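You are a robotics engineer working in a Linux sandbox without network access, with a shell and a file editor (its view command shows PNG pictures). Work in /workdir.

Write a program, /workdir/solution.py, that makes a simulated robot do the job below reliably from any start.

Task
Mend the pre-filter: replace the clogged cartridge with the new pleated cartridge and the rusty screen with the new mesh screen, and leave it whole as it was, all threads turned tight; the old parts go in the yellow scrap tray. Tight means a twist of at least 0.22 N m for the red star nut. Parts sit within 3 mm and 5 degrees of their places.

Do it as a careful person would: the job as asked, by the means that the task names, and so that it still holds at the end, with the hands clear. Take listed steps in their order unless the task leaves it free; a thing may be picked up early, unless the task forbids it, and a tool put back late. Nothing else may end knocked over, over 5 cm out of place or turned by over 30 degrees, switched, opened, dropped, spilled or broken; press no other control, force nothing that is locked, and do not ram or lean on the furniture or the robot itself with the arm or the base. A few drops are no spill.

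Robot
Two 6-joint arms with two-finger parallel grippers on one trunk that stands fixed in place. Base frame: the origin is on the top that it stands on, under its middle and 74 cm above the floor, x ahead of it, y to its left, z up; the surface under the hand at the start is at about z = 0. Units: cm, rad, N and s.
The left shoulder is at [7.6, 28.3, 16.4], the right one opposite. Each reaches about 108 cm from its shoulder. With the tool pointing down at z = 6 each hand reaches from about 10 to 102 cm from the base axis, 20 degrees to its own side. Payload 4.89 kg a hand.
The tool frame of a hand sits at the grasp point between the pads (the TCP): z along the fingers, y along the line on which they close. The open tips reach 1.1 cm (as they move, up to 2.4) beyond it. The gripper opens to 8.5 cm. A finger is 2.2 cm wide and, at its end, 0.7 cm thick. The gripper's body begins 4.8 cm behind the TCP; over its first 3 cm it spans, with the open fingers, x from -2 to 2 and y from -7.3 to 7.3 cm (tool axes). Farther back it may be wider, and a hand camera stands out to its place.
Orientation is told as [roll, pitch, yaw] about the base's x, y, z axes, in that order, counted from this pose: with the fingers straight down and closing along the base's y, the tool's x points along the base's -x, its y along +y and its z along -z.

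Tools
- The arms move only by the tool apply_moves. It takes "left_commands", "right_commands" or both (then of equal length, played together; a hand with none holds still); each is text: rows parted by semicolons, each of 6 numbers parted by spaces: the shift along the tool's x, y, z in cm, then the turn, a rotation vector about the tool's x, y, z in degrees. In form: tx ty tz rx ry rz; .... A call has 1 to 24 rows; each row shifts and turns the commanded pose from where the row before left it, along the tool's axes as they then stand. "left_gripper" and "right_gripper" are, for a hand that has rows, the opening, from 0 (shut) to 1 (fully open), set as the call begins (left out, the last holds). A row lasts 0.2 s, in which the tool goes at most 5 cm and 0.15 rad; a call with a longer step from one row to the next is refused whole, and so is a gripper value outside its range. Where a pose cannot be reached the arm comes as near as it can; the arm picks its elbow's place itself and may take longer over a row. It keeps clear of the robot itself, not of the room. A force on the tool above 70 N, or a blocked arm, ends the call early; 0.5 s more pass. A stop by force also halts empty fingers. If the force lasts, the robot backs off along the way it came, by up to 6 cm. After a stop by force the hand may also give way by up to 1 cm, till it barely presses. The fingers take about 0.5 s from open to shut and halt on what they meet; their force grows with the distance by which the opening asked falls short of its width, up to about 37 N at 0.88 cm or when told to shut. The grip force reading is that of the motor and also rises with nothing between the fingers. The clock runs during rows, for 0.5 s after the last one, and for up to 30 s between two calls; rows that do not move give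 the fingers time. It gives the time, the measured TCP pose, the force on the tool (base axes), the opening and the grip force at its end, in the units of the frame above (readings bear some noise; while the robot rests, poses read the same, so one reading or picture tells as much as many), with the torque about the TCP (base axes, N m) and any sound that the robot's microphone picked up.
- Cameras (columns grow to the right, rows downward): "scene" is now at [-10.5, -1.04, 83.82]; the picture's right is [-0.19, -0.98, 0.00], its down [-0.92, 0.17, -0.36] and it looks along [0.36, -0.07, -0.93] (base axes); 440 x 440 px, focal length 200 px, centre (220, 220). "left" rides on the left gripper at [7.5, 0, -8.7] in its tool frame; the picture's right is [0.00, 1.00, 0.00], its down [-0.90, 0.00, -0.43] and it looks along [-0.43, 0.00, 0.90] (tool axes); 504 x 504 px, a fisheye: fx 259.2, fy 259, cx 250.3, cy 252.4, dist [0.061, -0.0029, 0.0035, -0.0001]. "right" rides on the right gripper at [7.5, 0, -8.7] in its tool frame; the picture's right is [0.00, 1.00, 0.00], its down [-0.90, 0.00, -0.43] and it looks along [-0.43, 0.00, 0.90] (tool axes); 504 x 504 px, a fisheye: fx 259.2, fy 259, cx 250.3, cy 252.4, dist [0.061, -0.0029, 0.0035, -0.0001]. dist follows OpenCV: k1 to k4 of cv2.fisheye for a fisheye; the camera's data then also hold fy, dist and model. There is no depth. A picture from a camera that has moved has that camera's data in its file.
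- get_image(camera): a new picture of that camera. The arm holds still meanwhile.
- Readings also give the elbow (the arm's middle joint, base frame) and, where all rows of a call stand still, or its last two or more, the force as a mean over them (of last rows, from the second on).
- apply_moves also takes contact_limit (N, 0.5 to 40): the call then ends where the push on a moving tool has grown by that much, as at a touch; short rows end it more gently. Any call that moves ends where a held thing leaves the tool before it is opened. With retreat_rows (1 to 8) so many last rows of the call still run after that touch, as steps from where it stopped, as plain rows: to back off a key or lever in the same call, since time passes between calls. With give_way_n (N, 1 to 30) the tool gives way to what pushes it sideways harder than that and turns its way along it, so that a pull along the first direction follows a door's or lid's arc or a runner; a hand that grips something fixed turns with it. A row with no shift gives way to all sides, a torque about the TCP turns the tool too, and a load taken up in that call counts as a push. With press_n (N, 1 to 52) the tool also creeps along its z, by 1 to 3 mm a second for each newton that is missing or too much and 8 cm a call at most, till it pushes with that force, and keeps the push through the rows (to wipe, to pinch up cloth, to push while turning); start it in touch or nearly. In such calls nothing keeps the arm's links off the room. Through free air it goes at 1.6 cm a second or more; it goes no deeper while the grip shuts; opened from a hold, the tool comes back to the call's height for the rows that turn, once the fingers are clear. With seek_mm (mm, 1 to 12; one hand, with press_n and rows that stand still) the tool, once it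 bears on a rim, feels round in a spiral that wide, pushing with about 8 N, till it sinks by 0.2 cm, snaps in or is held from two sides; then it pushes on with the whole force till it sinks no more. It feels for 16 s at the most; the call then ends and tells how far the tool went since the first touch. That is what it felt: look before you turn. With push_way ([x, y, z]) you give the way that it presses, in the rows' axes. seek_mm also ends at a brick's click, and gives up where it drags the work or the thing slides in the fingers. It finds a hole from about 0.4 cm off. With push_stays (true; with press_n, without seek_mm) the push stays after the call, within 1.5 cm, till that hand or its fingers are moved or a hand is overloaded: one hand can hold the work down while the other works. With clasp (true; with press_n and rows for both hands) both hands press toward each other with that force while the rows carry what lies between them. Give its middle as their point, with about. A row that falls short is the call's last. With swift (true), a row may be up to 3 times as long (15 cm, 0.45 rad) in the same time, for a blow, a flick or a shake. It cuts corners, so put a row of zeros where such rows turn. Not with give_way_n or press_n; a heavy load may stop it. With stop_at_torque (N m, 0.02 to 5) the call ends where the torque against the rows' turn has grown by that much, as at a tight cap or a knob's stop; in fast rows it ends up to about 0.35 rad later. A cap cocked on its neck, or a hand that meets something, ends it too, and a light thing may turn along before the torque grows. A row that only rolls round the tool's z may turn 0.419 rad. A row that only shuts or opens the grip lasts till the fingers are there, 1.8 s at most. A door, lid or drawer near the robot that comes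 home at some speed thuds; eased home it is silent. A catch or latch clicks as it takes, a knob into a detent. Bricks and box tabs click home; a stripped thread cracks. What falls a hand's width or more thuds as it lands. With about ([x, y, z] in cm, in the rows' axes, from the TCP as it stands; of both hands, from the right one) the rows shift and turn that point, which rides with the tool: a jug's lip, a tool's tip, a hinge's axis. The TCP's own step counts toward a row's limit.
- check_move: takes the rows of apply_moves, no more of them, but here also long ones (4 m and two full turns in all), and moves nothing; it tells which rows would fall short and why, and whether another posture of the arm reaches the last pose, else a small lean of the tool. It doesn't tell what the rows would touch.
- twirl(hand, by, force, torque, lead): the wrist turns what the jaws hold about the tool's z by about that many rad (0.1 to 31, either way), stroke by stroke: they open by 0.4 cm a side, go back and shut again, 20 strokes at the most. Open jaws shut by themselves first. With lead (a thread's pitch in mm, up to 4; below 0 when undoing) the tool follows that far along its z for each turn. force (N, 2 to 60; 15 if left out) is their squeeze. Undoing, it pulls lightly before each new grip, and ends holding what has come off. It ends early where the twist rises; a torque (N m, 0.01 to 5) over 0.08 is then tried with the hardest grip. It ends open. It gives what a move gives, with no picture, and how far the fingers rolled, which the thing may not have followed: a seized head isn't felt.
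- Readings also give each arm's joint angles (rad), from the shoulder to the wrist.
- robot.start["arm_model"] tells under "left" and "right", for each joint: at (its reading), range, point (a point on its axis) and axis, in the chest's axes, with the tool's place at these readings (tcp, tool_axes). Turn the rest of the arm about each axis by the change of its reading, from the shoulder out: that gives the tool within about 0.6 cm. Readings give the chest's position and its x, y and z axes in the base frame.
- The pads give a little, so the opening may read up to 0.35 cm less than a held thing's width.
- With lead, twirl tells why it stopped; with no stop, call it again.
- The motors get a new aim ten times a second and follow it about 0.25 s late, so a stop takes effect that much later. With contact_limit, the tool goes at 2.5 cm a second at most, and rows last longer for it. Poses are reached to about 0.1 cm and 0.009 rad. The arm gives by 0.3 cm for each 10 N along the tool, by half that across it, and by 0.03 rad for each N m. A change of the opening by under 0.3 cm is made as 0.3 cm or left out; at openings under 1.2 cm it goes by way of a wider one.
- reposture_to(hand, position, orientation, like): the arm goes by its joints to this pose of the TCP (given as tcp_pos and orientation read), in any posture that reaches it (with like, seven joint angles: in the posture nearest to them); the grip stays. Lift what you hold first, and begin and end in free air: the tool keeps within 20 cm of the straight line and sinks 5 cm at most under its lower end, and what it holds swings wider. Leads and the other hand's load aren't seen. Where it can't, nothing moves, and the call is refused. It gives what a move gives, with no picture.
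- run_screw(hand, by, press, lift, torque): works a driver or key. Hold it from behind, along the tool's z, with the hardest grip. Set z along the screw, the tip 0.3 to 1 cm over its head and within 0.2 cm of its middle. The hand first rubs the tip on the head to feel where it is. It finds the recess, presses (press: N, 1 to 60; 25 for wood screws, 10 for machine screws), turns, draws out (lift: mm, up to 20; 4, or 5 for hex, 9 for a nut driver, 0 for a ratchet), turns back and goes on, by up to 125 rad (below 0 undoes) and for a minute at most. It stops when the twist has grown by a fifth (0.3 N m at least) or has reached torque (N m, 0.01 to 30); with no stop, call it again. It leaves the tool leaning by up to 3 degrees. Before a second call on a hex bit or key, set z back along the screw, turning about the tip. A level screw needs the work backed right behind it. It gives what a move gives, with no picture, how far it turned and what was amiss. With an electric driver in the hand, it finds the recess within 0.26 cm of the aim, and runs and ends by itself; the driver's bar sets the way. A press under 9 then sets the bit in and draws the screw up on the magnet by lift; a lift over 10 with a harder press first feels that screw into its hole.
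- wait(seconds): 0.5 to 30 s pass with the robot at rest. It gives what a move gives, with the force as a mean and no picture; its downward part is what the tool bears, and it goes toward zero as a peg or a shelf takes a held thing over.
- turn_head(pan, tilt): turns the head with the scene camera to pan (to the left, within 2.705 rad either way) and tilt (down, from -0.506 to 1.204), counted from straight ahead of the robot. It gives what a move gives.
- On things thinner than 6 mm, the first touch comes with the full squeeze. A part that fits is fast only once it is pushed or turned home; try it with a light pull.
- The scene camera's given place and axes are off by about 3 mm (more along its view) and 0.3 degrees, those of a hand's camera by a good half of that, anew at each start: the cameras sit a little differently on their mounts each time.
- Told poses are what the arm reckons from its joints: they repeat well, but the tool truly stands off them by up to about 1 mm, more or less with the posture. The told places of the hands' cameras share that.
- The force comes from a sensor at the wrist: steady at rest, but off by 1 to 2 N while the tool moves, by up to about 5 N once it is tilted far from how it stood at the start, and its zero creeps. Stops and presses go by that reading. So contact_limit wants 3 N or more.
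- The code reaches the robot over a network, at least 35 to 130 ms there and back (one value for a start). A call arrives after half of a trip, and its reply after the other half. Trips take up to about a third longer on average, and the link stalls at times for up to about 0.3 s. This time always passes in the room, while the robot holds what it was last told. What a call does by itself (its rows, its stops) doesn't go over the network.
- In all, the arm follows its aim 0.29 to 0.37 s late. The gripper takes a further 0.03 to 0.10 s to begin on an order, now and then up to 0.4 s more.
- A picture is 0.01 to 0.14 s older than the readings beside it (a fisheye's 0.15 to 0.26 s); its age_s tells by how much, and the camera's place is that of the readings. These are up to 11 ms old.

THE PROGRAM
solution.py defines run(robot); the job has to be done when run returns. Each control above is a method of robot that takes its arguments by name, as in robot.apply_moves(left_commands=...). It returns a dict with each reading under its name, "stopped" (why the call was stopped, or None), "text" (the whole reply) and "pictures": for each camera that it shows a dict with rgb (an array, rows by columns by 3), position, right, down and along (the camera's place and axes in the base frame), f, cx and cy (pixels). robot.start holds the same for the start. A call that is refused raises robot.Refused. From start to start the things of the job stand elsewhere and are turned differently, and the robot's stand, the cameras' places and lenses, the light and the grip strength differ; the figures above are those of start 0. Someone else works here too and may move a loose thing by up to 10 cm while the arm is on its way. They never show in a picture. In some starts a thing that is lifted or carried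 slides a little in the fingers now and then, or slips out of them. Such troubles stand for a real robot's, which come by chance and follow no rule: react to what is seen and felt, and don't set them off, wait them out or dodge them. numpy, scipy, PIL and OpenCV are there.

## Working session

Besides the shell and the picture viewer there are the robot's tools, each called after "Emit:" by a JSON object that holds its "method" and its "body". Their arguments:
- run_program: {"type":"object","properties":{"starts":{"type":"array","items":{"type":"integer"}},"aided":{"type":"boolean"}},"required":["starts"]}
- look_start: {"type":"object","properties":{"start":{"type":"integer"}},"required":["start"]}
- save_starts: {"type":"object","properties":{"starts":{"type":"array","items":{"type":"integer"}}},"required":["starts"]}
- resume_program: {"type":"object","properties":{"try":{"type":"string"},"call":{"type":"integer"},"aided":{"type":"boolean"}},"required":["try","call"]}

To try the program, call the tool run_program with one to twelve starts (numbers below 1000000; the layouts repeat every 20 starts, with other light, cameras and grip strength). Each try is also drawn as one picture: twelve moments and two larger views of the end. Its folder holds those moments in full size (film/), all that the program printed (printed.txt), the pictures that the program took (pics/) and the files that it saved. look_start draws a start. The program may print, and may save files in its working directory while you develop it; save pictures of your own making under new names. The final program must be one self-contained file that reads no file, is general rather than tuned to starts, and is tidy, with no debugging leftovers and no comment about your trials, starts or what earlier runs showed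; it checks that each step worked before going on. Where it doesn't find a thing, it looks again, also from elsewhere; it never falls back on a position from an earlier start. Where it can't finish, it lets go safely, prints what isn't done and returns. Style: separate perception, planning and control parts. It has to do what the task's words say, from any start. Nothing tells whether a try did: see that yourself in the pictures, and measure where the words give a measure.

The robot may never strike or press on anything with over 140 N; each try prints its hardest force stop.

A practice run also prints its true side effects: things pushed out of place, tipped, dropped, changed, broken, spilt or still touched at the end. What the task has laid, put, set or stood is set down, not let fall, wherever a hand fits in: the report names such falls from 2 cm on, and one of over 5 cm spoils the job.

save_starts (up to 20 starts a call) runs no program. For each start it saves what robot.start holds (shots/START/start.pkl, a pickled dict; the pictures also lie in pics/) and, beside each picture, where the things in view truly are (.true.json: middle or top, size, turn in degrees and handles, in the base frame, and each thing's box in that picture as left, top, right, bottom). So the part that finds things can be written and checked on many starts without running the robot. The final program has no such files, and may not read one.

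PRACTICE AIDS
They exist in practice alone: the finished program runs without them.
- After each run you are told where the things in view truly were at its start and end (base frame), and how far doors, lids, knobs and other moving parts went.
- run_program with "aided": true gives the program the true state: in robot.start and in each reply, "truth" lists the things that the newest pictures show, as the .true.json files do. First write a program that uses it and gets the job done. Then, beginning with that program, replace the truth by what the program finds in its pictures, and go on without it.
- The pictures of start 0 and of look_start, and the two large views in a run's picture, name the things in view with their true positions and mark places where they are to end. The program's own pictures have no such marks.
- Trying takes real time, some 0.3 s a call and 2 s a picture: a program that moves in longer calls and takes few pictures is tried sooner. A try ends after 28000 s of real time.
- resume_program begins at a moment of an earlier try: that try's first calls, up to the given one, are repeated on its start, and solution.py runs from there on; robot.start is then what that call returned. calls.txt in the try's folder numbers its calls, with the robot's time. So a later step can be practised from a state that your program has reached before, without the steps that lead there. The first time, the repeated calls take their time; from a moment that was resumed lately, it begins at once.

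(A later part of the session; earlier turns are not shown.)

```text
start 4: the program ran to its end; ended at 44 s after 29 calls; force stops 0; side effects: none; picture: runs/006_start4/film.png
truly, at the start (base frame, cm): pleated cartridge middle [13.4, 17.5, 3.4], turned -74.0 degrees; mesh screen middle [28.3, 23.1, 2.6], turned 82.0 degrees; clear sight dome middle [17.0, 0.5, 9.9], turned -90.0 degrees; black sealing collar middle [17.0, 0.5, 15.8], turned -90.0 degrees; red star nut middle [17.0, 0.5, 17.2], turned -90.0 degrees; clogged cartridge middle [17.0, 0.5, 7.4], turned -90.0 degrees; rusty screen middle [17.0, 0.5, 12.4], turned -90.0 degrees; scrap tray top [17.0, -19.0, 1.0], turned -90.0 degrees; pre-filter leaflet middle [48.8, 7.5, 13.3], turned -83.0 degrees
truly, at the end (base frame, cm): pleated cartridge middle [13.3, 17.5, 3.4], turned -74.0 degrees; mesh screen middle [28.5, 23.4, 2.6], turned 91.0 degrees; clear sight dome middle [17.0, 0.5, 9.9], turned -90.0 degrees; black sealing collar middle [17.0, 0.5, 15.8], turned -90.0 degrees; red star nut middle [17.0, 0.5, 17.2], turned -90.0 degrees; clogged cartridge middle [17.0, 0.5, 7.3], turned -90.0 degrees; rusty screen middle [17.0, 0.5, 12.3], turned -90.0 degrees; scrap tray top [17.0, -19.0, 1.0], turned -90.0 degrees; brass pre-filter head middle [17.0, 0.5, 9.1], turned -90.0 degrees; blue service board middle [17.0, 0.5, 0.3], turned -90.0 degrees; pre-filter leaflet middle [48.8, 7.5, 13.3], turned -83.0 degrees; yellow scrap tray middle [17.0, -19.0, 2.1], turned -90.0 degrees
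1] o [-0.002, 0.0, -0.784] F [0.2, 0.1, 0.2] T [0.02, 0.02, 0.0] w 6.55 0.0 q7 -0.559  
l t24.4 move err [-0.13  0.02 -0.05] p [28.17, 23.12, 23.95] o [0.0, -0.002, -0.784] F [-0.1, 0.0, -0.4] T [0.03, 0.0, 0.0] w 6.55 0.2 q7 -0.557  
l t26.6 move err [-0.09  0.04 -0.03] p [13.31, 17.54, 12.97] o [-0.002, 0.002, -0.784] F [0.2, 0.0, 0.1] T [0.01, 0.02, 0.01] w 6.55 0.1 q7 -0.058  
  TRUTH hover pleated cartridge [('pleated cartridge', [13.4, 17.5, 3.4], -74.0, 0), ('mesh screen', [28.5, 23.4, 2.6], 91.0, 12)]
l t28.0 move err [ 0.    0.05 -0.04] p [13.4, 17.55, 5.81] o [-0.002, 0.002, -0.784] F [0.3, -0.3, 0.1] T [0.06, 0.03, 0.04] w 6.55 0.0 q7 -0.061  
l t29.8 grip 0.00 err [-0.01  0.06 -0.01] p [13.39, 17.56, 5.84] o [0.002, -0.002, -0.784] F [0.0, -0.2, -0.1] T [0.04, -0.01, 0.01] w 4.39 43.8 q7 -0.058  
l t31.0 move err [-0.1   0.07 -0.03] p [13.3, 17.57, 11.82] o [0.002, -0.002, -0.784] F [-0.1, -0.1, -0.6] T [0.03, 0.0, 0.01] w 4.39 43.5 q7 -0.054  
l t34.3 move err [-0.02  0.04 -0.05] p [13.38, 17.54, 8.8] o [0.002, -0.004, -0.784] F [0.0, -0.5, -0.1] T [0.08, 0.01, 0.01] w 4.39 43.0 q7 -0.056  
  TRUTH held pleated cartridge [('pleated cartridge', [13.4, 17.5, 6.3], -74.0, 0), ('clogged cartridge', [17.0, 0.5, 7.4], -90.0, 0)]
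l t35.3 move err [-0.05  0.06 -0.06] p [13.35, 17.56, 11.79] o [0.002, -0.002, -0.784] F [0.1, 0.2, -0.6] T [0.0, 0.01, 0.02] w 4.39 43.8 q7 -0.056  
l t38.6 move err [-0.03  0.07 -0.04] p [13.37, 17.57, 8.81] o [0.002, -0.004, -0.784] F [-0.4, 0.0, 0.0] T [-0.01, -0.06, 0.02] w 4.39 43.2 q7 -0.058  
  TRUTH held pleated cartridge [('pleated cartridge', [13.4, 17.5, 6.3], -74.0, 0), ('clogged cartridge', [17.0, 0.5, 7.4], -90.0, 0)]
l t41.1 move err [-0.05  0.05  0.48] p [13.35, 17.55, 5.83] o [0.002, -0.002, -0.784] F [-0.4, 0.1, 1.4] T [0.05, -0.03, 0.02] w 4.39 43.7 q7 -0.056 STOP stopped in row 8 (left hand): the force on the tool changed by as much as was asked; the commanded pose now lies on the row's line, as far along as the tool got {'stopped in row 8 (left hand)': "the force on the tool changed by as much as was asked; the commanded pose now lies on the row's line, as far along as the tool got"}
l t42.3 grip 6.50 err [0.   0.01 0.  ] p [13.35, 17.56, 5.83] o [0.002, -0.002, -0.784] F [0.0, 0.0, 0.1] T [0.01, -0.01, 0.02] w 6.55 0.1 q7 -0.056  
l t44.0 move err [-0.01  0.02 -0.05] p [13.39, 17.52, 23.95] o [0.002, -0.004, -0.784] F [0.2, -0.2, -0.5] T [0.02, 0.03, 0.01] w 6.55 0.1 q7 -0.058  
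real 70.36332631111145

start 5: the program ran to its end; ended at 42 s after 29 calls; force stops 0; side effects: none; picture: runs/006_start5/film.png
truly, at the start (base frame, cm): pleated cartridge middle [9.2, 6.3, 3.4], turned -179.0 degrees; mesh screen middle [12.9, 15.2, 2.9], turned 91.0 degrees; clear sight dome middle [17.0, -4.5, 9.9], turned -90.0 degrees; black sealing collar middle [17.0, -4.5, 15.8], turned -90.0 degrees; red star nut middle [17.0, -4.5, 17.2], turned -90.0 degrees; clogged cartridge middle [17.0, -4.5, 7.4], turned -90.0 degrees; rusty screen middle [17.0, -4.5, 12.4], turned -90.0 degrees; scrap tray top [17.0, -24.0, 1.0], turned -90.0 degrees; pre-filter leaflet middle [45.4, 0.7, 13.3], turned -91.0 degrees
truly, at the end (base frame, cm): pleated cartridge middle [9.1, 6.3, 3.4], turned -180.0 degrees; mesh screen middle [13.0, 15.2, 2.8], turned 91.0 degrees; clear sight dome middle [17.0, -4.5, 9.9], turned -90.0 degrees; black sealing collar middle [17.0, -4.5, 15.8], turned -90.0 degrees; red star nut middle [17.0, -4.5, 17.2], turned -90.0 degrees; clogged cartridge middle [17.0, -4.5, 7.3], turned -90.0 degrees; rusty screen middle [17.0, -4.5, 12.3], turned -90.0 degrees; scrap tray top [17.0, -24.0, 1.0], turned -90.0 degrees; brass pre-filter head middle [17.0, -4.5, 9.1], turned -90.0 degrees; blue service board middle [17.0, -4.5, 0.3], turned -90.0 degrees; yellow scrap tray middle [17.0, -24.0, 2.1], turned -90.0 degrees; pre-filter leaflet middle [45.4, 0.7, 13.3], turned -91.0 degrees
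g as the tool got"}
l t21.4 grip 6.50 err [0. 0. 0.] p [12.96, 15.26, 4.84] o [0.0, 0.0, -0.783] F [-0.4, 0.4, 0.7] T [-0.05, -0.05, 0.0] w 6.47 0.0 q7 0.024  
l t23.0 move err [-0.06  0.06 -0.05] p [12.84, 15.26, 23.95] o [-0.002, -0.002, -0.783] F [0.4, -0.1, -0.3] T [0.02, 0.05, -0.01] w 6.47 0.1 q7 0.028  
l t24.9 move err [-0.07  0.01 -0.01] p [9.13, 6.31, 12.99] o [0.0, 0.002, -0.784] F [0.2, 0.1, 1.0] T [-0.02, 0.02, -0.01] w 6.47 0.1 q7 0.316  
  TRUTH hover pleated cartridge [('pleated cartridge', [9.2, 6.3, 3.3], -179.0, 0), ('mesh screen', [13.0, 15.2, 2.9], 91.0, 0)]
l t26.2 move err [-0.07  0.01 -0.04] p [9.13, 6.31, 5.81] o [0.0, 0.002, -0.784] F [-0.1, 0.2, 0.5] T [-0.01, -0.02, 0.0] w 6.47 0.0 q7 0.316  
l t28.0 grip 0.00 err [-0.08  0.02 -0.02] p [9.12, 6.32, 5.83] o [0.0, 0.0, -0.784] F [0.2, 0.9, 0.8] T [-0.11, 0.02, 0.01] w 4.24 30.7 q7 0.316  
l t29.1 move err [-0.07  0.01 -0.03] p [9.13, 6.31, 11.82] o [0.0, 0.002, -0.784] F [0.4, -0.7, -0.5] T [0.09, 0.04, -0.02] w 4.24 30.7 q7 0.316  
l t32.7 move err [-0.1   0.    0.01] p [9.1, 6.3, 8.86] o [0.0, 0.0, -0.784] F [0.4, 0.0, 0.5] T [0.0, 0.06, -0.01] w 4.24 30.0 q7 0.316  
  TRUTH held pleated cartridge [('pleated cartridge', [9.1, 6.3, 5.9], -180.0, 0), ('clogged cartridge', [17.0, -4.5, 7.3], -90.0, 0)]
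l t33.7 move err [-0.1   0.02 -0.03] p [9.1, 6.32, 11.82] o [0.0, 0.0, -0.784] F [-0.3, 0.2, -0.8] T [-0.03, -0.05, -0.02] w 4.24 30.6 q7 0.316  
l t37.3 move err [-0.08 -0.02 -0.04] p [9.12, 6.28, 8.81] o [0.0, 0.0, -0.784] F [0.3, -0.1, 0.7] T [0.0, 0.04, 0.01] w 4.24 30.4 q7 0.316  
  TRUTH held pleated cartridge [('pleated cartridge', [9.1, 6.3, 5.9], -180.0, 0), ('clogged cartridge', [17.0, -4.5, 7.3], -90.0, 0)]
l t39.5 move err [-0.09 -0.01  0.91] p [9.11, 6.29, 6.26] o [0.0, 0.0, -0.784] F [-0.1, 0.6, 2.1] T [-0.03, 0.0, 0.01] w 4.24 30.7 q7 0.316 STOP stopped in row 8 (left hand): the force on the tool changed by as much as was asked; the commanded pose now lies on the row's line, as far along as the tool got {'stopped in row 8 (left hand)': "the force on the tool changed by as much as was asked; the commanded pose now lies on the row's line, as far along as the tool got"}
l t40.8 grip 6.50 err [0. 0. 0.] p [9.11, 6.29, 6.26] o [0.0, 0.0, -0.784] F [0.1, 0.3, 1.0] T [-0.05, 0.01, -0.01] w 6.57 0.0 q7 0.316  
l t42.3 move err [-0.01  0.02 -0.06] p [9.19, 6.32, 23.94] o [-0.001, -0.002, -0.784] F [0.3, 0.0, -0.4] T [0.0, 0.03, 0.0] w 6.57 0.1 q7 0.314  
real 66.19509983062744

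start 6: the program ran to its end; ended at 43 s after 29 calls; force stops 0; side effects: none; picture: runs/006_start6/film.png
truly, at the start (base frame, cm): pleated cartridge middle [9.9, 19.4, 3.4], turned -105.0 degrees; mesh screen middle [28.0, 21.6, 2.7], turned 124.0 degrees; clear sight dome middle [17.0, 0.5, 9.9], turned -90.0 degrees; black sealing collar middle [17.0, 0.5, 15.8], turned -90.0 degrees; red star nut middle [17.0, 0.5, 17.2], turned -90.0 degrees; clogged cartridge middle [17.0, 0.5, 7.4], turned -90.0 degrees; rusty screen middle [17.0, 0.5, 12.4], turned -90.0 degrees; scrap tray top [17.0, -19.0, 1.0], turned -90.0 degrees; pre-filter leaflet middle [49.2, 6.8, 13.3], turned -97.0 degrees
truly, at the end (base frame, cm): pleated cartridge middle [9.9, 19.5, 3.4], turned -105.0 degrees; mesh screen middle [28.6, 21.6, 2.6], turned 119.0 degrees; clear sight dome middle [17.0, 0.5, 9.9], turned -90.0 degrees; black sealing collar middle [17.0, 0.5, 15.8], turned -90.0 degrees; red star nut middle [17.0, 0.5, 17.2], turned -90.0 degrees; clogged cartridge middle [17.0, 0.5, 7.3], turned -90.0 degrees; rusty screen middle [17.0, 0.5, 12.3], turned -90.0 degrees; scrap tray top [17.0, -19.0, 1.0], turned -90.0 degrees; brass pre-filter head middle [17.0, 0.5, 9.1], turned -90.0 degrees; blue service board middle [17.0, 0.5, 0.3], turned -90.0 degrees; pre-filter leaflet middle [49.2, 6.8, 13.3], turned -97.0 degrees
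on the tool changed by as much as was asked; the commanded pose now lies on the row's line, as far along as the tool got {'stopped in row 7 (left hand)': "the force on the tool changed by as much as was asked; the commanded pose now lies on the row's line, as far along as the tool got"}
l t21.2 grip 6.50 err [0. 0. 0.] p [28.01, 21.57, 4.62] o [0.002, 0.0, -0.785] F [0.2, -0.2, 0.1] T [0.01, 0.03, -0.02] w 6.47 0.0 q7 -0.499  
l t22.9 move err [-0.01  0.01  0.07] p [27.99, 21.61, 24.07] o [0.004, -0.002, -0.785] F [0.0, 0.3, 0.3] T [-0.04, 0.0, 0.0] w 6.47 0.0 q7 -0.501  
l t25.1 move err [-0.05  0.05  0.  ] p [9.85, 19.45, 13.0] o [-0.002, 0.002, -0.785] F [-0.2, 0.0, 0.3] T [-0.01, -0.03, 0.0] w 6.47 0.1 q7 -0.012  
  TRUTH hover pleated cartridge [('pleated cartridge', [9.9, 19.4, 3.4], -105.0, 0), ('mesh screen', [28.6, 21.6, 2.6], 119.0, 11)]
l t26.6 move err [-0.01  0.05  0.47] p [9.89, 19.45, 6.32] o [-0.002, 0.002, -0.787] F [0.1, 0.0, 0.4] T [-0.01, 0.0, 0.0] w 6.47 0.0 q7 -0.014  
l t28.6 grip 0.00 err [-0.02  0.06  0.48] p [9.88, 19.46, 6.33] o [-0.002, 0.0, -0.787] F [0.0, 0.3, 1.0] T [-0.02, 0.0, 0.01] w 4.41 32.5 q7 -0.014  
l t29.7 move err [-0.03  0.04  0.5 ] p [9.87, 19.44, 12.35] o [-0.002, 0.002, -0.786] F [0.6, 0.0, -0.8] T [-0.03, 0.07, -0.01] w 4.41 33.0 q7 -0.012  
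l t33.4 move err [-0.06  0.04  0.51] p [9.84, 19.44, 9.36] o [-0.002, 0.0, -0.787] F [0.1, -0.1, 0.1] T [0.02, 0.02, 0.0] w 4.41 32.2 q7 -0.01  
  TRUTH held pleated cartridge [('pleated cartridge', [9.8, 19.4, 6.4], -105.0, 0), ('clogged cartridge', [17.0, 0.5, 7.3], -90.0, 0)]
l t34.5 move err [-0.04  0.12  0.45] p [9.86, 19.52, 12.3] o [-0.002, 0.002, -0.785] F [0.5, 0.0, -0.5] T [0.0, 0.07, -0.01] w 4.41 32.1 q7 -0.016  
l t38.1 move err [-0.06  0.06  0.49] p [9.84, 19.46, 9.34] o [-0.002, -0.002, -0.785] F [-0.1, 0.2, 0.2] T [-0.05, -0.03, 0.01] w 4.41 32.5 q7 -0.012  
  TRUTH held pleated cartridge [('pleated cartridge', [9.9, 19.4, 6.4], -105.0, 0), ('clogged cartridge', [17.0, 0.5, 7.3], -90.0, 0)]
l t40.5 move err [-0.04  0.07  0.99] p [9.86, 19.47, 6.34] o [-0.002, 0.0, -0.785] F [-0.4, -0.1, 0.4] T [0.03, -0.08, 0.0] w 4.41 33.0 q7 -0.012  
l t41.6 grip 6.50 err [-0.04  0.07  0.99] p [9.86, 19.47, 6.34] o [-0.002, 0.0, -0.785] F [0.0, 0.3, 0.5] T [-0.04, -0.03, 0.01] w 6.47 0.0 q7 -0.012  
l t43.3 move err [-0.07  0.11  0.93] p [9.83, 19.51, 24.93] o [-0.002, -0.002, -0.785] F [0.2, 0.0, -0.1] T [-0.05, 0.04, -0.01] w 6.47 0.0 q7 -0.014  
real 59.01662063598633

start 7: the program ran to its end; ended at 34 s after 23 calls; force stops 0; side effects: none; picture: runs/006_start7/film.png
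truly, at the start (base frame, cm): pleated cartridge middle [28.3, 22.7, 3.1], turned -97.0 degrees; mesh screen middle [16.5, 24.3, 2.9], turned -86.0 degrees; clear sight dome middle [17.0, 5.5, 9.9], turned -90.0 degrees; black sealing collar middle [17.0, 5.5, 15.8], turned -90.0 degrees; red star nut middle [17.0, 5.5, 17.2], turned -90.0 degrees; clogged cartridge middle [17.0, 5.5, 7.4], turned -90.0 degrees; rusty screen middle [17.0, 5.5, 12.4], turned -90.0 degrees; scrap tray top [17.0, -14.0, 1.0], turned -90.0 degrees; pre-filter leaflet middle [48.7, 7.8, 13.3], turned -95.0 degrees; brass pre-filter head middle [17.0, 5.5, 9.2], turned -90.0 degrees; blue service board middle [17.0, 5.5, 0.3], turned -90.0 degrees; yellow scrap tray middle [17.0, -14.0, 2.1], turned -90.0 degrees
truly, at the end (base frame, cm): pleated cartridge middle [28.3, 22.7, 3.1], turned -97.0 degrees; mesh screen middle [16.5, 24.3, 2.9], turned -86.0 degrees; clear sight dome middle [17.0, 5.5, 9.9], turned -90.0 degrees; black sealing collar middle [17.0, 5.5, 15.8], turned -90.0 degrees; red star nut middle [17.0, 5.5, 17.2], turned -90.0 degrees; clogged cartridge middle [17.0, 5.5, 7.4], turned -90.0 degrees; rusty screen middle [17.0, 5.5, 12.4], turned -90.0 degrees; scrap tray top [17.0, -14.0, 1.0], turned -90.0 degrees; pre-filter leaflet middle [48.7, 7.8, 13.3], turned -95.0 degrees; brass pre-filter head middle [17.0, 5.5, 9.2], turned -90.0 degrees; blue service board middle [17.0, 5.5, 0.3], turned -90.0 degrees
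.   -0.08  7.06] p [16.5, 24.22, 11.91] o [0.0, 0.0, -0.787] F [0.1, -0.3, 0.9] T [0.04, 0.01, 0.02] w 0.0 24.0 q7 -0.456  
l t11.0 move err [-0.03 -0.04  7.02] p [16.47, 24.26, 17.87] o [0.002, -0.002, -0.787] F [0.0, -0.2, 0.2] T [0.03, 0.0, 0.0] w 0.0 24.3 q7 -0.456  
l t14.2 move err [-0.03 -0.01  6.97] p [16.47, 24.29, 14.82] o [0.0, 0.002, -0.787] F [0.3, 0.3, 1.0] T [-0.04, 0.04, 0.02] w 0.0 23.4 q7 -0.457  
  TRUTH held mesh screen [('mesh screen', [16.5, 24.3, 2.9], -86.0, 0), ('rusty screen', [17.0, 5.5, 12.4], -90.0, 0)]
LOST mesh screen
l t16.6 move err [ 0.02 -0.05  7.44] p [16.52, 24.25, 11.79] o [0.0, 0.0, -0.787] F [0.2, -0.6, 0.7] T [0.1, 0.04, 0.01] w 0.0 24.8 q7 -0.457  
l t17.9 grip 6.50 err [ 0.02 -0.05  7.44] p [16.52, 24.25, 11.79] o [0.0, 0.0, -0.787] F [0.3, -0.8, 1.1] T [0.1, 0.05, 0.01] w 6.51 0.0 q7 -0.457  
l t19.6 move err [-0.04 -0.02  7.42] p [16.46, 24.28, 31.42] o [0.002, -0.003, -0.787] F [-0.1, -0.4, 0.0] T [0.06, 0.0, -0.01] w 6.51 0.1 q7 -0.457  
l t21.5 move err [ 0.04 -0.06  7.48] p [28.34, 22.64, 20.48] o [0.0, 0.0, -0.787] F [0.3, -0.8, 0.2] T [0.11, 0.05, 0.02] w 6.51 0.1 q7 -0.543  
  TRUTH hover pleated cartridge [('pleated cartridge', [28.3, 22.7, 3.1], -97.0, 12), ('mesh screen', [16.5, 24.3, 2.9], -86.0, 0)]
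l t22.9 move err [-0.05 -0.06  7.51] p [28.25, 22.64, 13.06] o [0.0, 0.0, -0.787] F [0.2, -0.3, 0.9] T [0.05, 0.03, 0.01] w 6.51 0.1 q7 -0.541  
l t24.2 grip 0.00 err [-0.05 -0.06  7.52] p [28.25, 22.64, 13.07] o [0.002, -0.002, -0.787] F [0.3, 0.3, 0.3] T [-0.04, 0.04, 0.01] w 0.0 25.9 q7 -0.543  
l t25.3 move err [-0.02 -0.04  7.49] p [28.28, 22.66, 19.04] o [0.002, -0.002, -0.787] F [0.3, -0.1, 0.1] T [0.02, 0.04, 0.0] w 0.0 26.2 q7 -0.543  
l t28.6 move err [-0.03 -0.06  7.51] p [28.27, 22.64, 16.06] o [0.0, 0.0, -0.787] F [0.1, -0.4, 0.9] T [0.05, 0.0, 0.01] w 0.0 26.5 q7 -0.541  
  TRUTH held pleated cartridge [('pleated cartridge', [28.3, 22.7, 3.1], -97.0, 12), ('clogged cartridge', [17.0, 5.5, 7.4], -90.0, 0)]
LOST pleated cartridge
l t31.0 move err [-0.05 -0.05  7.43] p [28.25, 22.65, 12.48] o [0.0, 0.0, -0.787] F [0.1, -0.5, 0.5] T [0.08, 0.02, 0.02] w 0.0 25.3 q7 -0.543  
l t32.3 grip 6.50 err [-0.05 -0.07  7.44] p [28.25, 22.63, 12.49] o [0.002, 0.0, -0.787] F [-0.2, -0.1, 0.6] T [0.02, -0.01, 0.02] w 6.51 0.1 q7 -0.543  
l t34.0 move err [-0.02 -0.05  7.48] p [28.28, 22.65, 31.48] o [0.002, -0.002, -0.787] F [0.1, -0.6, -0.2] T [0.08, 0.03, 0.0] w 6.51 0.0 q7 -0.543  
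real 35.37491536140442

start 8: the program ran to its end; ended at 41 s after 29 calls; force stops 0; side effects: none; picture: runs/006_start8/film.png
truly, at the start (base frame, cm): pleated cartridge middle [15.6, 17.7, 3.4], turned 38.0 degrees; mesh screen middle [28.0, 20.2, 2.7], turned -44.0 degrees; clear sight dome middle [17.0, 0.5, 9.9], turned -90.0 degrees; black sealing collar middle [17.0, 0.5, 15.8], turned -90.0 degrees; red star nut middle [17.0, 0.5, 17.2], turned -90.0 degrees; clogged cartridge middle [17.0, 0.5, 7.4], turned -90.0 degrees; rusty screen middle [17.0, 0.5, 12.4], turned -90.0 degrees; scrap tray top [17.0, -19.0, 1.0], turned -90.0 degrees; pre-filter leaflet middle [49.7, 3.3, 13.3], turned -99.0 degrees
truly, at the end (base frame, cm): pleated cartridge middle [15.6, 17.7, 3.4], turned 38.0 degrees; mesh screen middle [28.7, 20.1, 2.6], turned -56.0 degrees; clear sight dome middle [17.0, 0.5, 9.9], turned -90.0 degrees; black sealing collar middle [17.0, 0.5, 15.8], turned -90.0 degrees; red star nut middle [17.0, 0.5, 17.2], turned -90.0 degrees; clogged cartridge middle [17.0, 0.5, 7.3], turned -90.0 degrees; rusty screen middle [17.0, 0.5, 12.3], turned -90.0 degrees; scrap tray top [17.0, -19.0, 1.0], turned -90.0 degrees; brass pre-filter head middle [17.0, 0.5, 9.1], turned -90.0 degrees; blue service board middle [17.0, 0.5, 0.3], turned -90.0 degrees; pre-filter leaflet middle [49.7, 3.3, 13.3], turned -99.0 degrees; yellow scrap tray middle [17.0, -19.0, 2.1], turned -90.0 degrees
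p [28.0, 20.21, 4.59] o [0.001, 0.0, -0.787] F [-0.2, -0.1, 0.4] T [0.02, -0.02, 0.01] w 6.51 0.1 q7 -0.454  
l t22.9 move err [-0.01  0.05  0.03] p [27.99, 20.25, 24.03] o [0.002, -0.004, -0.787] F [-0.5, -0.2, 0.1] T [0.04, -0.07, -0.01] w 6.51 0.1 q7 -0.454  
l t24.7 move err [0.   0.03 0.04] p [15.6, 17.73, 13.04] o [0.002, 0.001, -0.787] F [-0.4, -0.2, 0.6] T [0.03, -0.05, 0.01] w 6.51 0.1 q7 -0.131  
  TRUTH hover pleated cartridge [('pleated cartridge', [15.6, 17.7, 3.3], 38.0, 0), ('mesh screen', [28.7, 20.1, 2.6], -56.0, 11)]
l t26.1 move err [ 0.01  0.04 -0.01] p [15.61, 17.74, 5.84] o [0.002, 0.001, -0.787] F [-0.3, -0.3, 0.5] T [0.04, -0.03, 0.0] w 6.51 0.1 q7 -0.131  
l t27.7 grip 0.00 err [0.   0.04 0.02] p [15.6, 17.74, 5.87] o [0.002, 0.0, -0.787] F [-0.3, -0.1, 0.7] T [0.01, -0.06, 0.0] w 4.37 34.3 q7 -0.131  
l t28.8 move err [0.   0.05 0.05] p [15.6, 17.75, 11.9] o [0.002, 0.0, -0.787] F [0.4, 0.1, -0.2] T [-0.01, 0.07, -0.01] w 4.37 33.8 q7 -0.131  
l t32.0 move err [-0.05  0.03 -0.01] p [15.55, 17.73, 8.84] o [0.002, 0.0, -0.787] F [-0.5, 0.1, 0.0] T [-0.02, -0.08, 0.01] w 4.37 33.6 q7 -0.129  
  TRUTH held pleated cartridge [('pleated cartridge', [15.6, 17.7, 6.3], 38.0, 0), ('clogged cartridge', [17.0, 0.5, 7.3], -90.0, 0)]
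l t33.0 move err [-0.03  0.01  0.02] p [15.57, 17.71, 11.87] o [0.002, 0.0, -0.787] F [-0.4, 0.2, -0.5] T [-0.03, -0.04, -0.02] w 4.37 33.6 q7 -0.129  
l t36.2 move err [-0.03  0.04 -0.05] p [15.57, 17.74, 8.8] o [0.002, 0.0, -0.787] F [-0.3, 0.7, 0.2] T [-0.1, -0.04, 0.0] w 4.37 33.1 q7 -0.131  
  TRUTH held pleated cartridge [('pleated cartridge', [15.5, 17.7, 6.3], 38.0, 0), ('clogged cartridge', [17.0, 0.5, 7.3], -90.0, 0)]
l t38.7 move err [0.01 0.04 0.5 ] p [15.61, 17.74, 5.85] o [0.002, 0.0, -0.787] F [0.0, -0.4, 1.7] T [0.02, -0.01, 0.0] w 4.37 33.8 q7 -0.131 STOP stopped in row 8 (left hand): the force on the tool changed by as much as was asked; the commanded pose now lies on the row's line, as far along as the tool got {'stopped in row 8 (left hand)': "the force on the tool changed by as much as was asked; the commanded pose now lies on the row's line, as far along as the tool got"}
l t39.8 grip 6.50 err [ 0.    0.   -0.01] p [15.61, 17.74, 5.84] o [0.002, 0.0, -0.787] F [0.0, -0.1, 0.5] T [0.02, 0.01, 0.0] w 6.57 0.1 q7 -0.131  
l t41.4 move err [-0.02  0.04  0.03] p [15.58, 17.74, 24.03] o [0.002, -0.002, -0.787] F [-0.1, -0.4, -0.3] T [0.05, -0.01, -0.01] w 6.57 0.1 q7 -0.131  
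real 59.3940703868866

start 9: the program ran to its end; ended at 34 s after 23 calls; force stops 0; side effects: none; picture: runs/006_start9/film.png
truly, at the start (base frame, cm): pleated cartridge middle [9.8, 10.8, 3.4], turned 172.0 degrees; mesh screen middle [16.6, 22.5, 2.9], turned 18.0 degrees; clear sight dome middle [17.0, 0.5, 9.9], turned -90.0 degrees; black sealing collar middle [17.0, 0.5, 15.8], turned -90.0 degrees; red star nut middle [17.0, 0.5, 17.2], turned -90.0 degrees; clogged cartridge middle [17.0, 0.5, 7.4], turned -90.0 degrees; rusty screen middle [17.0, 0.5, 12.4], turned -90.0 degrees; scrap tray top [17.0, -19.0, 1.0], turned -90.0 degrees; pre-filter leaflet middle [48.6, 7.7, 13.3], turned -88.0 degrees
truly, at the end (base frame, cm): pleated cartridge middle [9.8, 10.8, 3.4], turned 172.0 degrees; mesh screen middle [16.6, 22.5, 2.9], turned 18.0 degrees; clear sight dome middle [17.0, 0.5, 9.9], turned -90.0 degrees; black sealing collar middle [17.0, 0.5, 15.8], turned -90.0 degrees; red star nut middle [17.0, 0.5, 17.2], turned -90.0 degrees; clogged cartridge middle [17.0, 0.5, 7.4], turned -90.0 degrees; rusty screen middle [17.0, 0.5, 12.4], turned -90.0 degrees; scrap tray top [17.0, -19.0, 1.0], turned -90.0 degrees; brass pre-filter head middle [17.0, 0.5, 9.2], turned -90.0 degrees; blue service board middle [17.0, 0.5, 0.3], turned -90.0 degrees; yellow scrap tray middle [17.0, -19.0, 2.1], turned -90.0 degrees; pre-filter leaflet middle [48.6, 7.7, 13.3], turned -88.0 degrees
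grip 0.00 err [-0.06  0.05  3.04] p [16.54, 22.55, 7.89] o [0.005, 0.0, -0.787] F [-0.1, 0.5, -0.1] T [-0.06, -0.01, 0.01] w 0.0 20.0 q7 -0.356  
l t10.4 move err [-0.1   0.06  3.04] p [16.5, 22.56, 13.89] o [0.002, 0.0, -0.787] F [-0.3, -0.6, -0.3] T [0.08, -0.03, -0.01] w 0.0 20.0 q7 -0.363  
l t13.6 move err [-0.06  0.09  3.03] p [16.54, 22.59, 10.88] o [0.0, 0.003, -0.787] F [-0.1, 0.0, 0.4] T [0.0, -0.01, -0.01] w 0.0 20.2 q7 -0.363  
  TRUTH held mesh screen [('mesh screen', [16.6, 22.5, 2.9], 18.0, 0), ('rusty screen', [17.0, 0.5, 12.4], -90.0, 0)]
LOST mesh screen
l t15.9 move err [0.02 0.06 3.55] p [16.62, 22.56, 7.9] o [0.0, 0.002, -0.787] F [-0.3, -0.2, -0.2] T [0.03, -0.05, 0.01] w 0.0 20.0 q7 -0.365  
l t17.2 grip 6.50 err [0.02 0.06 3.55] p [16.62, 22.56, 7.9] o [0.0, 0.002, -0.787] F [-0.5, -0.2, -0.1] T [0.03, -0.07, 0.01] w 6.51 0.1 q7 -0.365  
l t18.8 move err [-0.03  0.02  3.5 ] p [16.57, 22.52, 27.5] o [0.001, 0.0, -0.787] F [0.1, -0.4, -0.1] T [0.05, 0.02, 0.0] w 6.51 0.2 q7 -0.361  
l t20.9 move err [-0.11  0.06  3.54] p [9.69, 10.86, 16.54] o [0.0, 0.006, -0.787] F [-0.2, 0.3, 0.4] T [-0.04, -0.03, 0.01] w 6.47 0.1 q7 0.222  
  TRUTH hover pleated cartridge [('pleated cartridge', [9.8, 10.8, 3.4], 172.0, 0), ('mesh screen', [16.6, 22.5, 2.9], 18.0, 0)]
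l t22.3 move err [-0.03  0.08  3.53] p [9.77, 10.88, 9.38] o [0.0, 0.004, -0.787] F [0.0, -0.1, 0.2] T [0.02, 0.0, 0.0] w 6.47 0.1 q7 0.22  
l t23.6 grip 0.00 err [-0.03  0.08  3.53] p [9.77, 10.88, 9.38] o [0.0, 0.004, -0.787] F [-0.2, -0.2, -0.1] T [0.02, -0.03, 0.0] w 0.0 19.9 q7 0.22  
l t24.6 move err [-0.07  0.14  3.54] p [9.73, 10.94, 15.39] o [-0.002, 0.001, -0.787] F [-0.8, 0.1, -0.6] T [-0.02, -0.12, -0.01] w 0.0 20.0 q7 0.22  
l t28.3 move err [-0.02  0.08  3.46] p [9.78, 10.88, 12.31] o [0.0, 0.005, -0.787] F [-0.1, 0.4, 0.5] T [-0.06, -0.02, 0.01] w 0.0 19.9 q7 0.22  
  TRUTH held pleated cartridge [('pleated cartridge', [9.8, 10.8, 3.4], 172.0, 0), ('clogged cartridge', [17.0, 0.5, 7.4], -90.0, 0)]
LOST pleated cartridge
l t30.6 move err [0.02 0.07 3.52] p [9.82, 10.87, 8.87] o [0.0, 0.003, -0.787] F [0.0, -0.2, 0.1] T [0.02, -0.01, 0.0] w 0.0 19.8 q7 0.22  
l t31.8 grip 6.50 err [0.02 0.07 3.52] p [9.82, 10.87, 8.87] o [0.0, 0.003, -0.787] F [-0.1, -0.2, 0.0] T [0.03, -0.01, 0.01] w 6.51 0.0 q7 0.22  
l t33.5 move err [-0.06  0.1   3.44] p [9.74, 10.9, 27.44] o [-0.002, 0.002, -0.787] F [-0.1, 0.3, -0.3] T [-0.04, -0.01, 0.0] w 6.51 0.1 q7 0.222  
real 37.75956344604492

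start 10: the program ran to its end; ended at 44 s after 29 calls; force stops 0; side effects: none; picture: runs/006_start10/film.png
truly, at the start (base frame, cm): pleated cartridge middle [8.6, 14.0, 3.4], turned -68.0 degrees; mesh screen middle [21.6, 17.5, 2.9], turned 90.0 degrees; clear sight dome middle [17.0, 0.5, 9.9], turned -90.0 degrees; black sealing collar middle [17.0, 0.5, 15.8], turned -90.0 degrees; red star nut middle [17.0, 0.5, 17.2], turned -90.0 degrees; clogged cartridge middle [17.0, 0.5, 7.4], turned -90.0 degrees; rusty screen middle [17.0, 0.5, 12.4], turned -90.0 degrees; scrap tray top [17.0, -19.0, 1.0], turned -90.0 degrees; pre-filter leaflet middle [49.5, 6.1, 13.3], turned -86.0 degrees
truly, at the end (base frame, cm): pleated cartridge middle [8.7, 14.0, 3.4], turned -67.0 degrees; mesh screen middle [21.7, 17.5, 2.9], turned 90.0 degrees; clear sight dome middle [17.0, 0.5, 9.9], turned -90.0 degrees; black sealing collar middle [17.0, 0.5, 15.8], turned -90.0 degrees; red star nut middle [17.0, 0.5, 17.2], turned -90.0 degrees; clogged cartridge middle [17.0, 0.5, 7.4], turned -90.0 degrees; rusty screen middle [17.0, 0.5, 12.4], turned -90.0 degrees; scrap tray top [17.0, -19.0, 1.0], turned -90.0 degrees; brass pre-filter head middle [17.0, 0.5, 9.1], turned -90.0 degrees; blue service board middle [17.0, 0.5, 0.3], turned -90.0 degrees; yellow scrap tray middle [17.0, -19.0, 2.1], turned -90.0 degrees; pre-filter leaflet middle [49.5, 6.1, 13.3], turned -86.0 degrees
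 got"}
l t21.5 grip 6.50 err [-0.03  0.02 -0.01] p [21.62, 17.5, 4.83] o [0.0, -0.002, -0.782] F [-0.2, -0.1, 0.2] T [0.01, -0.02, 0.01] w 6.5 0.1 q7 -0.258  
l t23.4 move err [ 0.    0.04 -0.02] p [21.6, 17.54, 23.98] o [0.0, -0.004, -0.782] F [-0.2, -0.6, -0.1] T [0.08, -0.03, -0.01] w 6.5 0.1 q7 -0.258  
l t25.4 move err [-0.07  0.1   0.07] p [8.53, 14.1, 13.07] o [0.0, 0.002, -0.791] F [0.5, -0.5, 0.3] T [0.06, 0.08, 0.01] w 6.5 0.1 q7 0.192  
  TRUTH hover pleated cartridge [('pleated cartridge', [8.6, 14.0, 3.3], -68.0, 0), ('mesh screen', [21.7, 17.5, 2.9], 90.0, 0)]
l t26.8 move err [-0.09  0.14 -0.01] p [8.51, 14.14, 5.84] o [0.0, 0.002, -0.789] F [0.0, -0.4, 0.5] T [0.05, 0.0, 0.01] w 6.5 0.0 q7 0.192  
l t28.6 grip 0.00 err [-0.09  0.14  0.03] p [8.51, 14.14, 5.88] o [0.0, 0.0, -0.789] F [-0.2, -0.7, 1.1] T [0.06, -0.06, 0.01] w 4.37 29.0 q7 0.192  
l t29.8 move err [ 0.    0.1  -0.01] p [8.6, 14.1, 11.84] o [0.0, 0.0, -0.789] F [-0.4, 0.0, 0.0] T [-0.01, -0.04, -0.02] w 4.37 28.3 q7 0.19  
l t33.6 move err [-0.02  0.14  0.01] p [8.58, 14.14, 8.86] o [0.0, 0.0, -0.789] F [-0.2, -0.1, 0.1] T [0.01, -0.03, 0.01] w 4.37 29.4 q7 0.19  
  TRUTH held pleated cartridge [('pleated cartridge', [8.7, 14.0, 6.3], -67.0, 0), ('clogged cartridge', [17.0, 0.5, 7.3], -90.0, 0)]
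l t34.7 move err [-0.04  0.12 -0.03] p [8.56, 14.12, 11.82] o [0.0, 0.0, -0.789] F [0.2, -0.3, 0.0] T [0.05, 0.04, 0.01] w 4.37 28.4 q7 0.19  
l t38.5 move err [-0.12  0.12 -0.03] p [8.48, 14.12, 8.82] o [0.0, 0.0, -0.789] F [0.1, -0.4, 0.4] T [0.05, 0.03, 0.0] w 4.37 28.3 q7 0.194  
  TRUTH held pleated cartridge [('pleated cartridge', [8.6, 14.0, 6.3], -67.0, 0), ('clogged cartridge', [17.0, 0.5, 7.3], -90.0, 0)]
l t41.0 move err [-0.02  0.08  0.53] p [8.58, 14.08, 5.88] o [0.0, 0.002, -0.789] F [0.1, -0.2, 0.8] T [0.06, 0.04, 0.01] w 4.37 29.5 q7 0.192 STOP stopped in row 8 (left hand): the force on the tool changed by as much as was asked; the commanded pose now lies on the row's line, as far along as the tool got {'stopped in row 8 (left hand)': "the force on the tool changed by as much as was asked; the commanded pose now lies on the row's line, as far along as the tool got"}
l t42.1 grip 6.50 err [0. 0. 0.] p [8.58, 14.08, 5.88] o [0.0, 0.0, -0.789] F [0.1, -0.2, -0.1] T [0.03, 0.03, 0.01] w 6.57 0.0 q7 0.192  
l t43.9 move err [-0.02  0.07 -0.04] p [8.58, 14.07, 23.96] o [0.0, -0.002, -0.789] F [-0.5, 0.0, 0.1] T [0.0, -0.07, -0.01] w 6.57 0.0 q7 0.192  
real 60.665422201156616

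start 11: the program ran to its end; ended at 34 s after 23 calls; force stops 0; side effects: none; picture: runs/006_start11/film.png
truly, at the start (base frame, cm): pleated cartridge middle [25.6, 22.7, 3.4], turned 95.0 degrees; mesh screen middle [11.9, 23.9, 2.9], turned -3.0 degrees; clear sight dome middle [17.0, 5.5, 9.9], turned -90.0 degrees; black sealing collar middle [17.0, 5.5, 15.8], turned -90.0 degrees; red star nut middle [17.0, 5.5, 17.2], turned -90.0 degrees; clogged cartridge middle [17.0, 5.5, 7.4], turned -90.0 degrees; rusty screen middle [17.0, 5.5, 12.4], turned -90.0 degrees; scrap tray top [17.0, -14.0, 1.0], turned -90.0 degrees; pre-filter leaflet middle [47.5, 10.3, 13.3], turned -89.0 degrees
truly, at the end (base frame, cm): pleated cartridge middle [25.6, 22.7, 3.4], turned 95.0 degrees; mesh screen middle [11.9, 23.9, 2.9], turned -3.0 degrees; clear sight dome middle [17.0, 5.5, 9.9], turned -90.0 degrees; black sealing collar middle [17.0, 5.5, 15.8], turned -90.0 degrees; red star nut middle [17.0, 5.5, 17.2], turned -90.0 degrees; clogged cartridge middle [17.0, 5.5, 7.4], turned -90.0 degrees; rusty screen middle [17.0, 5.5, 12.4], turned -90.0 degrees; scrap tray top [17.0, -14.0, 1.0], turned -90.0 degrees; pre-filter leaflet middle [47.5, 10.3, 13.3], turned -89.0 degrees; brass pre-filter head middle [17.0, 5.5, 9.2], turned -90.0 degrees; blue service board middle [17.0, 5.5, 0.3], turned -90.0 degrees
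, -0.02, 0.01] w 0.0 27.2 q7 -0.309  
l t11.2 move err [-0.02 -0.03  9.93] p [11.88, 23.87, 20.78] o [0.002, -0.003, -0.785] F [-0.3, -0.1, -0.9] T [0.0, -0.05, -0.02] w 0.0 27.5 q7 -0.307  
l t14.9 move err [ 0.01 -0.07  9.92] p [11.91, 23.83, 17.77] o [0.0, 0.0, -0.785] F [-0.2, 0.0, 0.4] T [-0.01, -0.04, 0.02] w 0.0 27.3 q7 -0.307  
  TRUTH held mesh screen [('mesh screen', [11.9, 23.9, 2.9], -3.0, 0), ('rusty screen', [17.0, 5.5, 12.4], -90.0, 0)]
LOST mesh screen
l t17.3 move err [ 0.02  0.   10.42] p [11.92, 23.9, 14.77] o [0.0, -0.002, -0.785] F [-0.9, -0.1, -0.4] T [0.01, -0.14, 0.03] w 0.0 27.8 q7 -0.311  
l t18.6 grip 6.50 err [1.000e-02 0.000e+00 1.041e+01] p [11.91, 23.9, 14.76] o [0.0, -0.002, -0.785] F [-0.8, 0.0, -0.3] T [-0.02, -0.12, 0.02] w 6.52 0.2 q7 -0.311  
l t20.2 move err [-0.02 -0.05 10.34] p [11.88, 23.85, 34.34] o [0.002, -0.003, -0.785] F [0.3, 0.8, -0.7] T [-0.12, 0.04, -0.01] w 6.52 0.1 q7 -0.307  
l t22.3 move err [-1.000e-02 -5.000e-02  1.041e+01] p [25.59, 22.65, 23.41] o [0.0, -0.002, -0.785] F [-0.1, 0.6, 0.0] T [-0.1, -0.02, 0.0] w 6.52 0.2 q7 -0.515  
  TRUTH hover pleated cartridge [('pleated cartridge', [25.6, 22.7, 3.4], 95.0, 0), ('mesh screen', [11.9, 23.9, 2.9], -3.0, 0)]
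l t23.7 move err [-0.04 -0.04 10.41] p [25.56, 22.66, 16.26] o [0.0, -0.002, -0.785] F [0.5, 0.8, 1.0] T [-0.14, 0.05, 0.02] w 6.52 0.1 q7 -0.513  
l t25.0 grip 0.00 err [-4.00e-02  1.00e-02  1.04e+01] p [25.56, 22.71, 16.25] o [0.0, -0.002, -0.785] F [0.3, 0.0, 0.8] T [-0.01, 0.03, 0.01] w 0.0 26.9 q7 -0.517  
l t26.1 move err [ 0.    0.02 10.46] p [25.6, 22.72, 22.31] o [0.002, -0.003, -0.785] F [-0.7, 0.8, -0.6] T [-0.13, -0.1, 0.0] w 0.0 27.4 q7 -0.517  
l t28.9 move err [-1.000e-02  1.000e-02  1.039e+01] p [25.59, 22.71, 19.24] o [0.0, -0.002, -0.785] F [-0.3, 0.2, 0.4] T [-0.06, -0.06, 0.0] w 0.0 27.7 q7 -0.517  
  TRUTH held pleated cartridge [('pleated cartridge', [25.6, 22.7, 3.4], 95.0, 0), ('clogged cartridge', [17.0, 5.5, 7.4], -90.0, 0)]
LOST pleated cartridge
l t31.3 move err [ 0.02 -0.02 10.42] p [25.62, 22.68, 15.77] o [0.0, -0.002, -0.785] F [-1.0, 0.2, 0.5] T [-0.04, -0.18, 0.01] w 0.0 27.5 q7 -0.517  
l t32.6 grip 6.50 err [ 0.02 -0.02 10.41] p [25.62, 22.68, 15.76] o [0.0, -0.002, -0.785] F [-0.8, 0.4, 0.3] T [-0.06, -0.14, 0.01] w 6.52 0.1 q7 -0.517  
l t34.3 move err [-0.05 -0.02 10.42] p [25.55, 22.68, 34.42] o [0.002, -0.003, -0.785] F [-0.6, 0.0, -0.4] T [-0.01, -0.1, -0.02] w 6.52 0.2 q7 -0.517  
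real 38.074230670928955

start 12: the program ran to its end; ended at 45 s after 29 calls; force stops 0; side effects: none; picture: runs/006_start12/film.png
truly, at the start (base frame, cm): pleated cartridge middle [13.0, 19.4, 3.4], turned 170.0 degrees; mesh screen middle [22.6, 24.9, 2.9], turned 8.0 degrees; clear sight dome middle [17.0, 0.5, 9.9], turned -90.0 degrees; black sealing collar middle [17.0, 0.5, 15.8], turned -90.0 degrees; red star nut middle [17.0, 0.5, 17.2], turned -90.0 degrees; clogged cartridge middle [17.0, 0.5, 7.4], turned -90.0 degrees; rusty screen middle [17.0, 0.5, 12.4], turned -90.0 degrees; scrap tray top [17.0, -19.0, 1.0], turned -90.0 degrees; pre-filter leaflet middle [46.4, 9.8, 13.3], turned -88.0 degrees
truly, at the end (base frame, cm): pleated cartridge middle [13.0, 19.5, 3.4], turned 173.0 degrees; mesh screen middle [22.7, 24.9, 2.9], turned 1.0 degrees; clear sight dome middle [17.0, 0.5, 9.9], turned -90.0 degrees; black sealing collar middle [17.0, 0.5, 15.8], turned -90.0 degrees; red star nut middle [17.0, 0.5, 17.2], turned -90.0 degrees; clogged cartridge middle [17.0, 0.5, 7.4], turned -90.0 degrees; rusty screen middle [17.0, 0.5, 12.4], turned -90.0 degrees; scrap tray top [17.0, -19.0, 1.0], turned -90.0 degrees; brass pre-filter head middle [17.0, 0.5, 9.1], turned -90.0 degrees; blue service board middle [17.0, 0.5, 0.3], turned -90.0 degrees; pre-filter leaflet middle [46.4, 9.8, 13.3], turned -88.0 degrees; yellow scrap tray middle [17.0, -19.0, 2.1], turned -90.0 degrees
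 24.93, 4.87] o [-0.002, 0.0, -0.783] F [-0.2, -0.2, 0.7] T [0.02, -0.04, 0.02] w 6.48 0.1 q7 -0.585  
l t25.4 move err [0.   0.01 0.01] p [22.6, 24.91, 24.01] o [0.0, -0.002, -0.783] F [-0.1, -0.1, 0.0] T [-0.01, 0.0, 0.0] w 6.48 0.1 q7 -0.583  
l t27.4 move err [-0.06  0.06  0.07] p [12.94, 19.46, 13.07] o [-0.002, 0.0, -0.786] F [-0.1, -0.5, 0.6] T [0.07, -0.01, 0.0] w 6.48 0.0 q7 -0.119  
  TRUTH hover pleated cartridge [('pleated cartridge', [13.0, 19.4, 3.4], 170.0, 0), ('mesh screen', [22.7, 24.9, 2.9], 1.0, 0)]
l t28.9 move err [0.01 0.04 0.03] p [13.01, 19.44, 5.88] o [-0.002, 0.0, -0.786] F [-0.4, -0.1, 0.6] T [0.02, -0.07, 0.03] w 6.48 0.0 q7 -0.119  
l t30.8 grip 0.00 err [ 0.    0.04 -0.  ] p [13.0, 19.44, 5.85] o [-0.002, 0.0, -0.784] F [-1.0, 0.0, 0.6] T [0.03, -0.15, 0.03] w 4.36 32.9 q7 -0.119  
l t31.9 move err [ 0.    0.03 -0.05] p [13.0, 19.43, 11.8] o [-0.002, 0.0, -0.784] F [-0.1, -0.1, -0.9] T [0.01, 0.0, -0.01] w 4.36 33.9 q7 -0.119  
l t35.3 move err [0.01 0.05 0.02] p [13.01, 19.45, 8.87] o [-0.002, 0.0, -0.784] F [-0.2, -0.4, 0.2] T [0.06, -0.02, 0.03] w 4.36 33.3 q7 -0.12  
  TRUTH held pleated cartridge [('pleated cartridge', [13.0, 19.5, 6.4], 173.0, 0), ('clogged cartridge', [17.0, 0.5, 7.3], -90.0, 0)]
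l t36.4 move err [-0.02  0.07 -0.08] p [12.98, 19.47, 11.77] o [-0.002, 0.0, -0.784] F [-0.3, -0.2, -0.2] T [0.04, -0.04, -0.01] w 4.36 33.4 q7 -0.119  
l t39.8 move err [-0.07  0.05 -0.01] p [12.93, 19.45, 8.84] o [-0.002, -0.001, -0.784] F [-0.1, -0.6, 0.0] T [0.08, -0.01, 0.02] w 4.36 32.8 q7 -0.119  
  TRUTH held pleated cartridge [('pleated cartridge', [12.9, 19.5, 6.3], 173.0, 0), ('clogged cartridge', [17.0, 0.5, 7.3], -90.0, 0)]
l t42.4 move err [0.01 0.06 0.51] p [13.01, 19.46, 5.86] o [-0.002, 0.0, -0.784] F [-0.2, -0.3, 1.2] T [0.05, -0.04, 0.01] w 4.36 32.6 q7 -0.12 STOP stopped in row 8 (left hand): the force on the tool changed by as much as was asked; the commanded pose now lies on the row's line, as far along as the tool got {'stopped in row 8 (left hand)': "the force on the tool changed by as much as was asked; the commanded pose now lies on the row's line, as far along as the tool got"}
l t43.5 grip 6.50 err [ 0.    0.   -0.01] p [13.01, 19.46, 5.85] o [-0.002, 0.0, -0.784] F [0.0, 0.2, 0.0] T [-0.03, 0.0, 0.02] w 6.52 0.0 q7 -0.12  
l t45.3 move err [-0.03 -0.05 -0.08] p [12.97, 19.35, 23.92] o [-0.002, -0.001, -0.784] F [-0.6, -0.9, -0.4] T [0.13, -0.08, -0.01] w 6.56 0.0 q7 -0.113  
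real 64.18530797958374
```

```bash
cd /workdir/runs; grep -l MOVED 006_*/printed.txt; for s in 1 3 4 5 6 8 10 12; do echo $s $(grep "TRUTH held" 006_start$s/printed.txt | sed "s/.*\[('[a-z ]*', \(\[[^]]*\], [-0-9.]*, [0-9]*\)), (.*/\1/"); done; grep -h -i "sound\|thud\|left the" 006_*/printed.txt | cut -c1-200 | head; grep -h "^l t" 006_start5/printed.txt | sed -n 13,17p | cut -c1-150; ls 006_start5
```

```text
1 [22.4, 25.6, 5.9], 180.0, 1 [22.3, 25.7, 5.8], -180.0, 0 [10.1, 23.6, 3.3], 62.0, 0
3 [10.2, 11.4, 5.9], -126.0, 0 [10.2, 11.3, 5.9], -126.0, 0 [12.1, 21.3, 3.3], -164.0, 0
4 [28.2, 23.2, 5.9], 90.0, 8 [28.2, 23.2, 5.9], 90.0, 8 [13.4, 17.5, 6.3], -74.0, 0 [13.4, 17.5, 6.3], -74.0, 0
5 [12.9, 15.2, 5.8], 91.0, 0 [12.9, 15.3, 5.8], 91.0, 0 [9.1, 6.3, 5.9], -180.0, 0 [9.1, 6.3, 5.9], -180.0, 0
6 [28.1, 21.5, 5.9], 118.0, 2 [28.1, 21.5, 5.9], 119.0, 2 [9.8, 19.4, 6.4], -105.0, 0 [9.9, 19.4, 6.4], -105.0, 0
8 [28.2, 20.1, 5.9], -55.0, 1 [28.1, 20.1, 5.9], -55.0, 1 [15.6, 17.7, 6.3], 38.0, 0 [15.5, 17.7, 6.3], 38.0, 0
10 [21.6, 17.5, 5.8], 90.0, 0 [21.6, 17.5, 5.8], 90.0, 0 [8.7, 14.0, 6.3], -67.0, 0 [8.6, 14.0, 6.3], -67.0, 0
12 [22.7, 24.9, 5.8], 1.0, 0 [22.6, 24.8, 5.8], 1.0, 0 [13.0, 19.5, 6.4], 173.0, 0 [12.9, 19.5, 6.3], 173.0, 0
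l t26.2 move err [-0.07  0.01 -0.04] p [9.13, 6.31, 5.81] o [0.0, 0.002, -0.784] F [-0.1, 0.2, 0.5] T [-0.01, -0.02, 0.0] w 6.47 0.0 q7 0.316  
l t28.0 grip 0.00 err [-0.08  0.02 -0.02] p [9.12, 6.32, 5.83] o [0.0, 0.0, -0.784] F [0.2, 0.9, 0.8] T [-0.11, 0.02, 0.01] w 4.24 30.7 q7 0.316  
l t29.1 move err [-0.07  0.01 -0.03] p [9.13, 6.31, 11.82] o [0.0, 0.002, -0.784] F [0.4, -0.7, -0.5] T [0.09, 0.04, -0.02] w 4.24 30.7 q7 0.316  
l t32.7 move err [-0.1   0.    0.01] p [9.1, 6.3, 8.86] o [0.0, 0.0, -0.784] F [0.4, 0.0, 0.5] T [0.0, 0.06, -0.01] w 4.24 30.0 q7 0.316  
l t33.7 move err [-0.1   0.02 -0.03] p [9.1, 6.32, 11.82] o [0.0, 0.0, -0.784] F [-0.3, 0.2, -0.8] T [-0.03, -0.05, -0.02] w 4.24 30.6 q7 0.316  
calls.txt
film
film.png
pics
printed.txt
shots.pkl
solution.py
```

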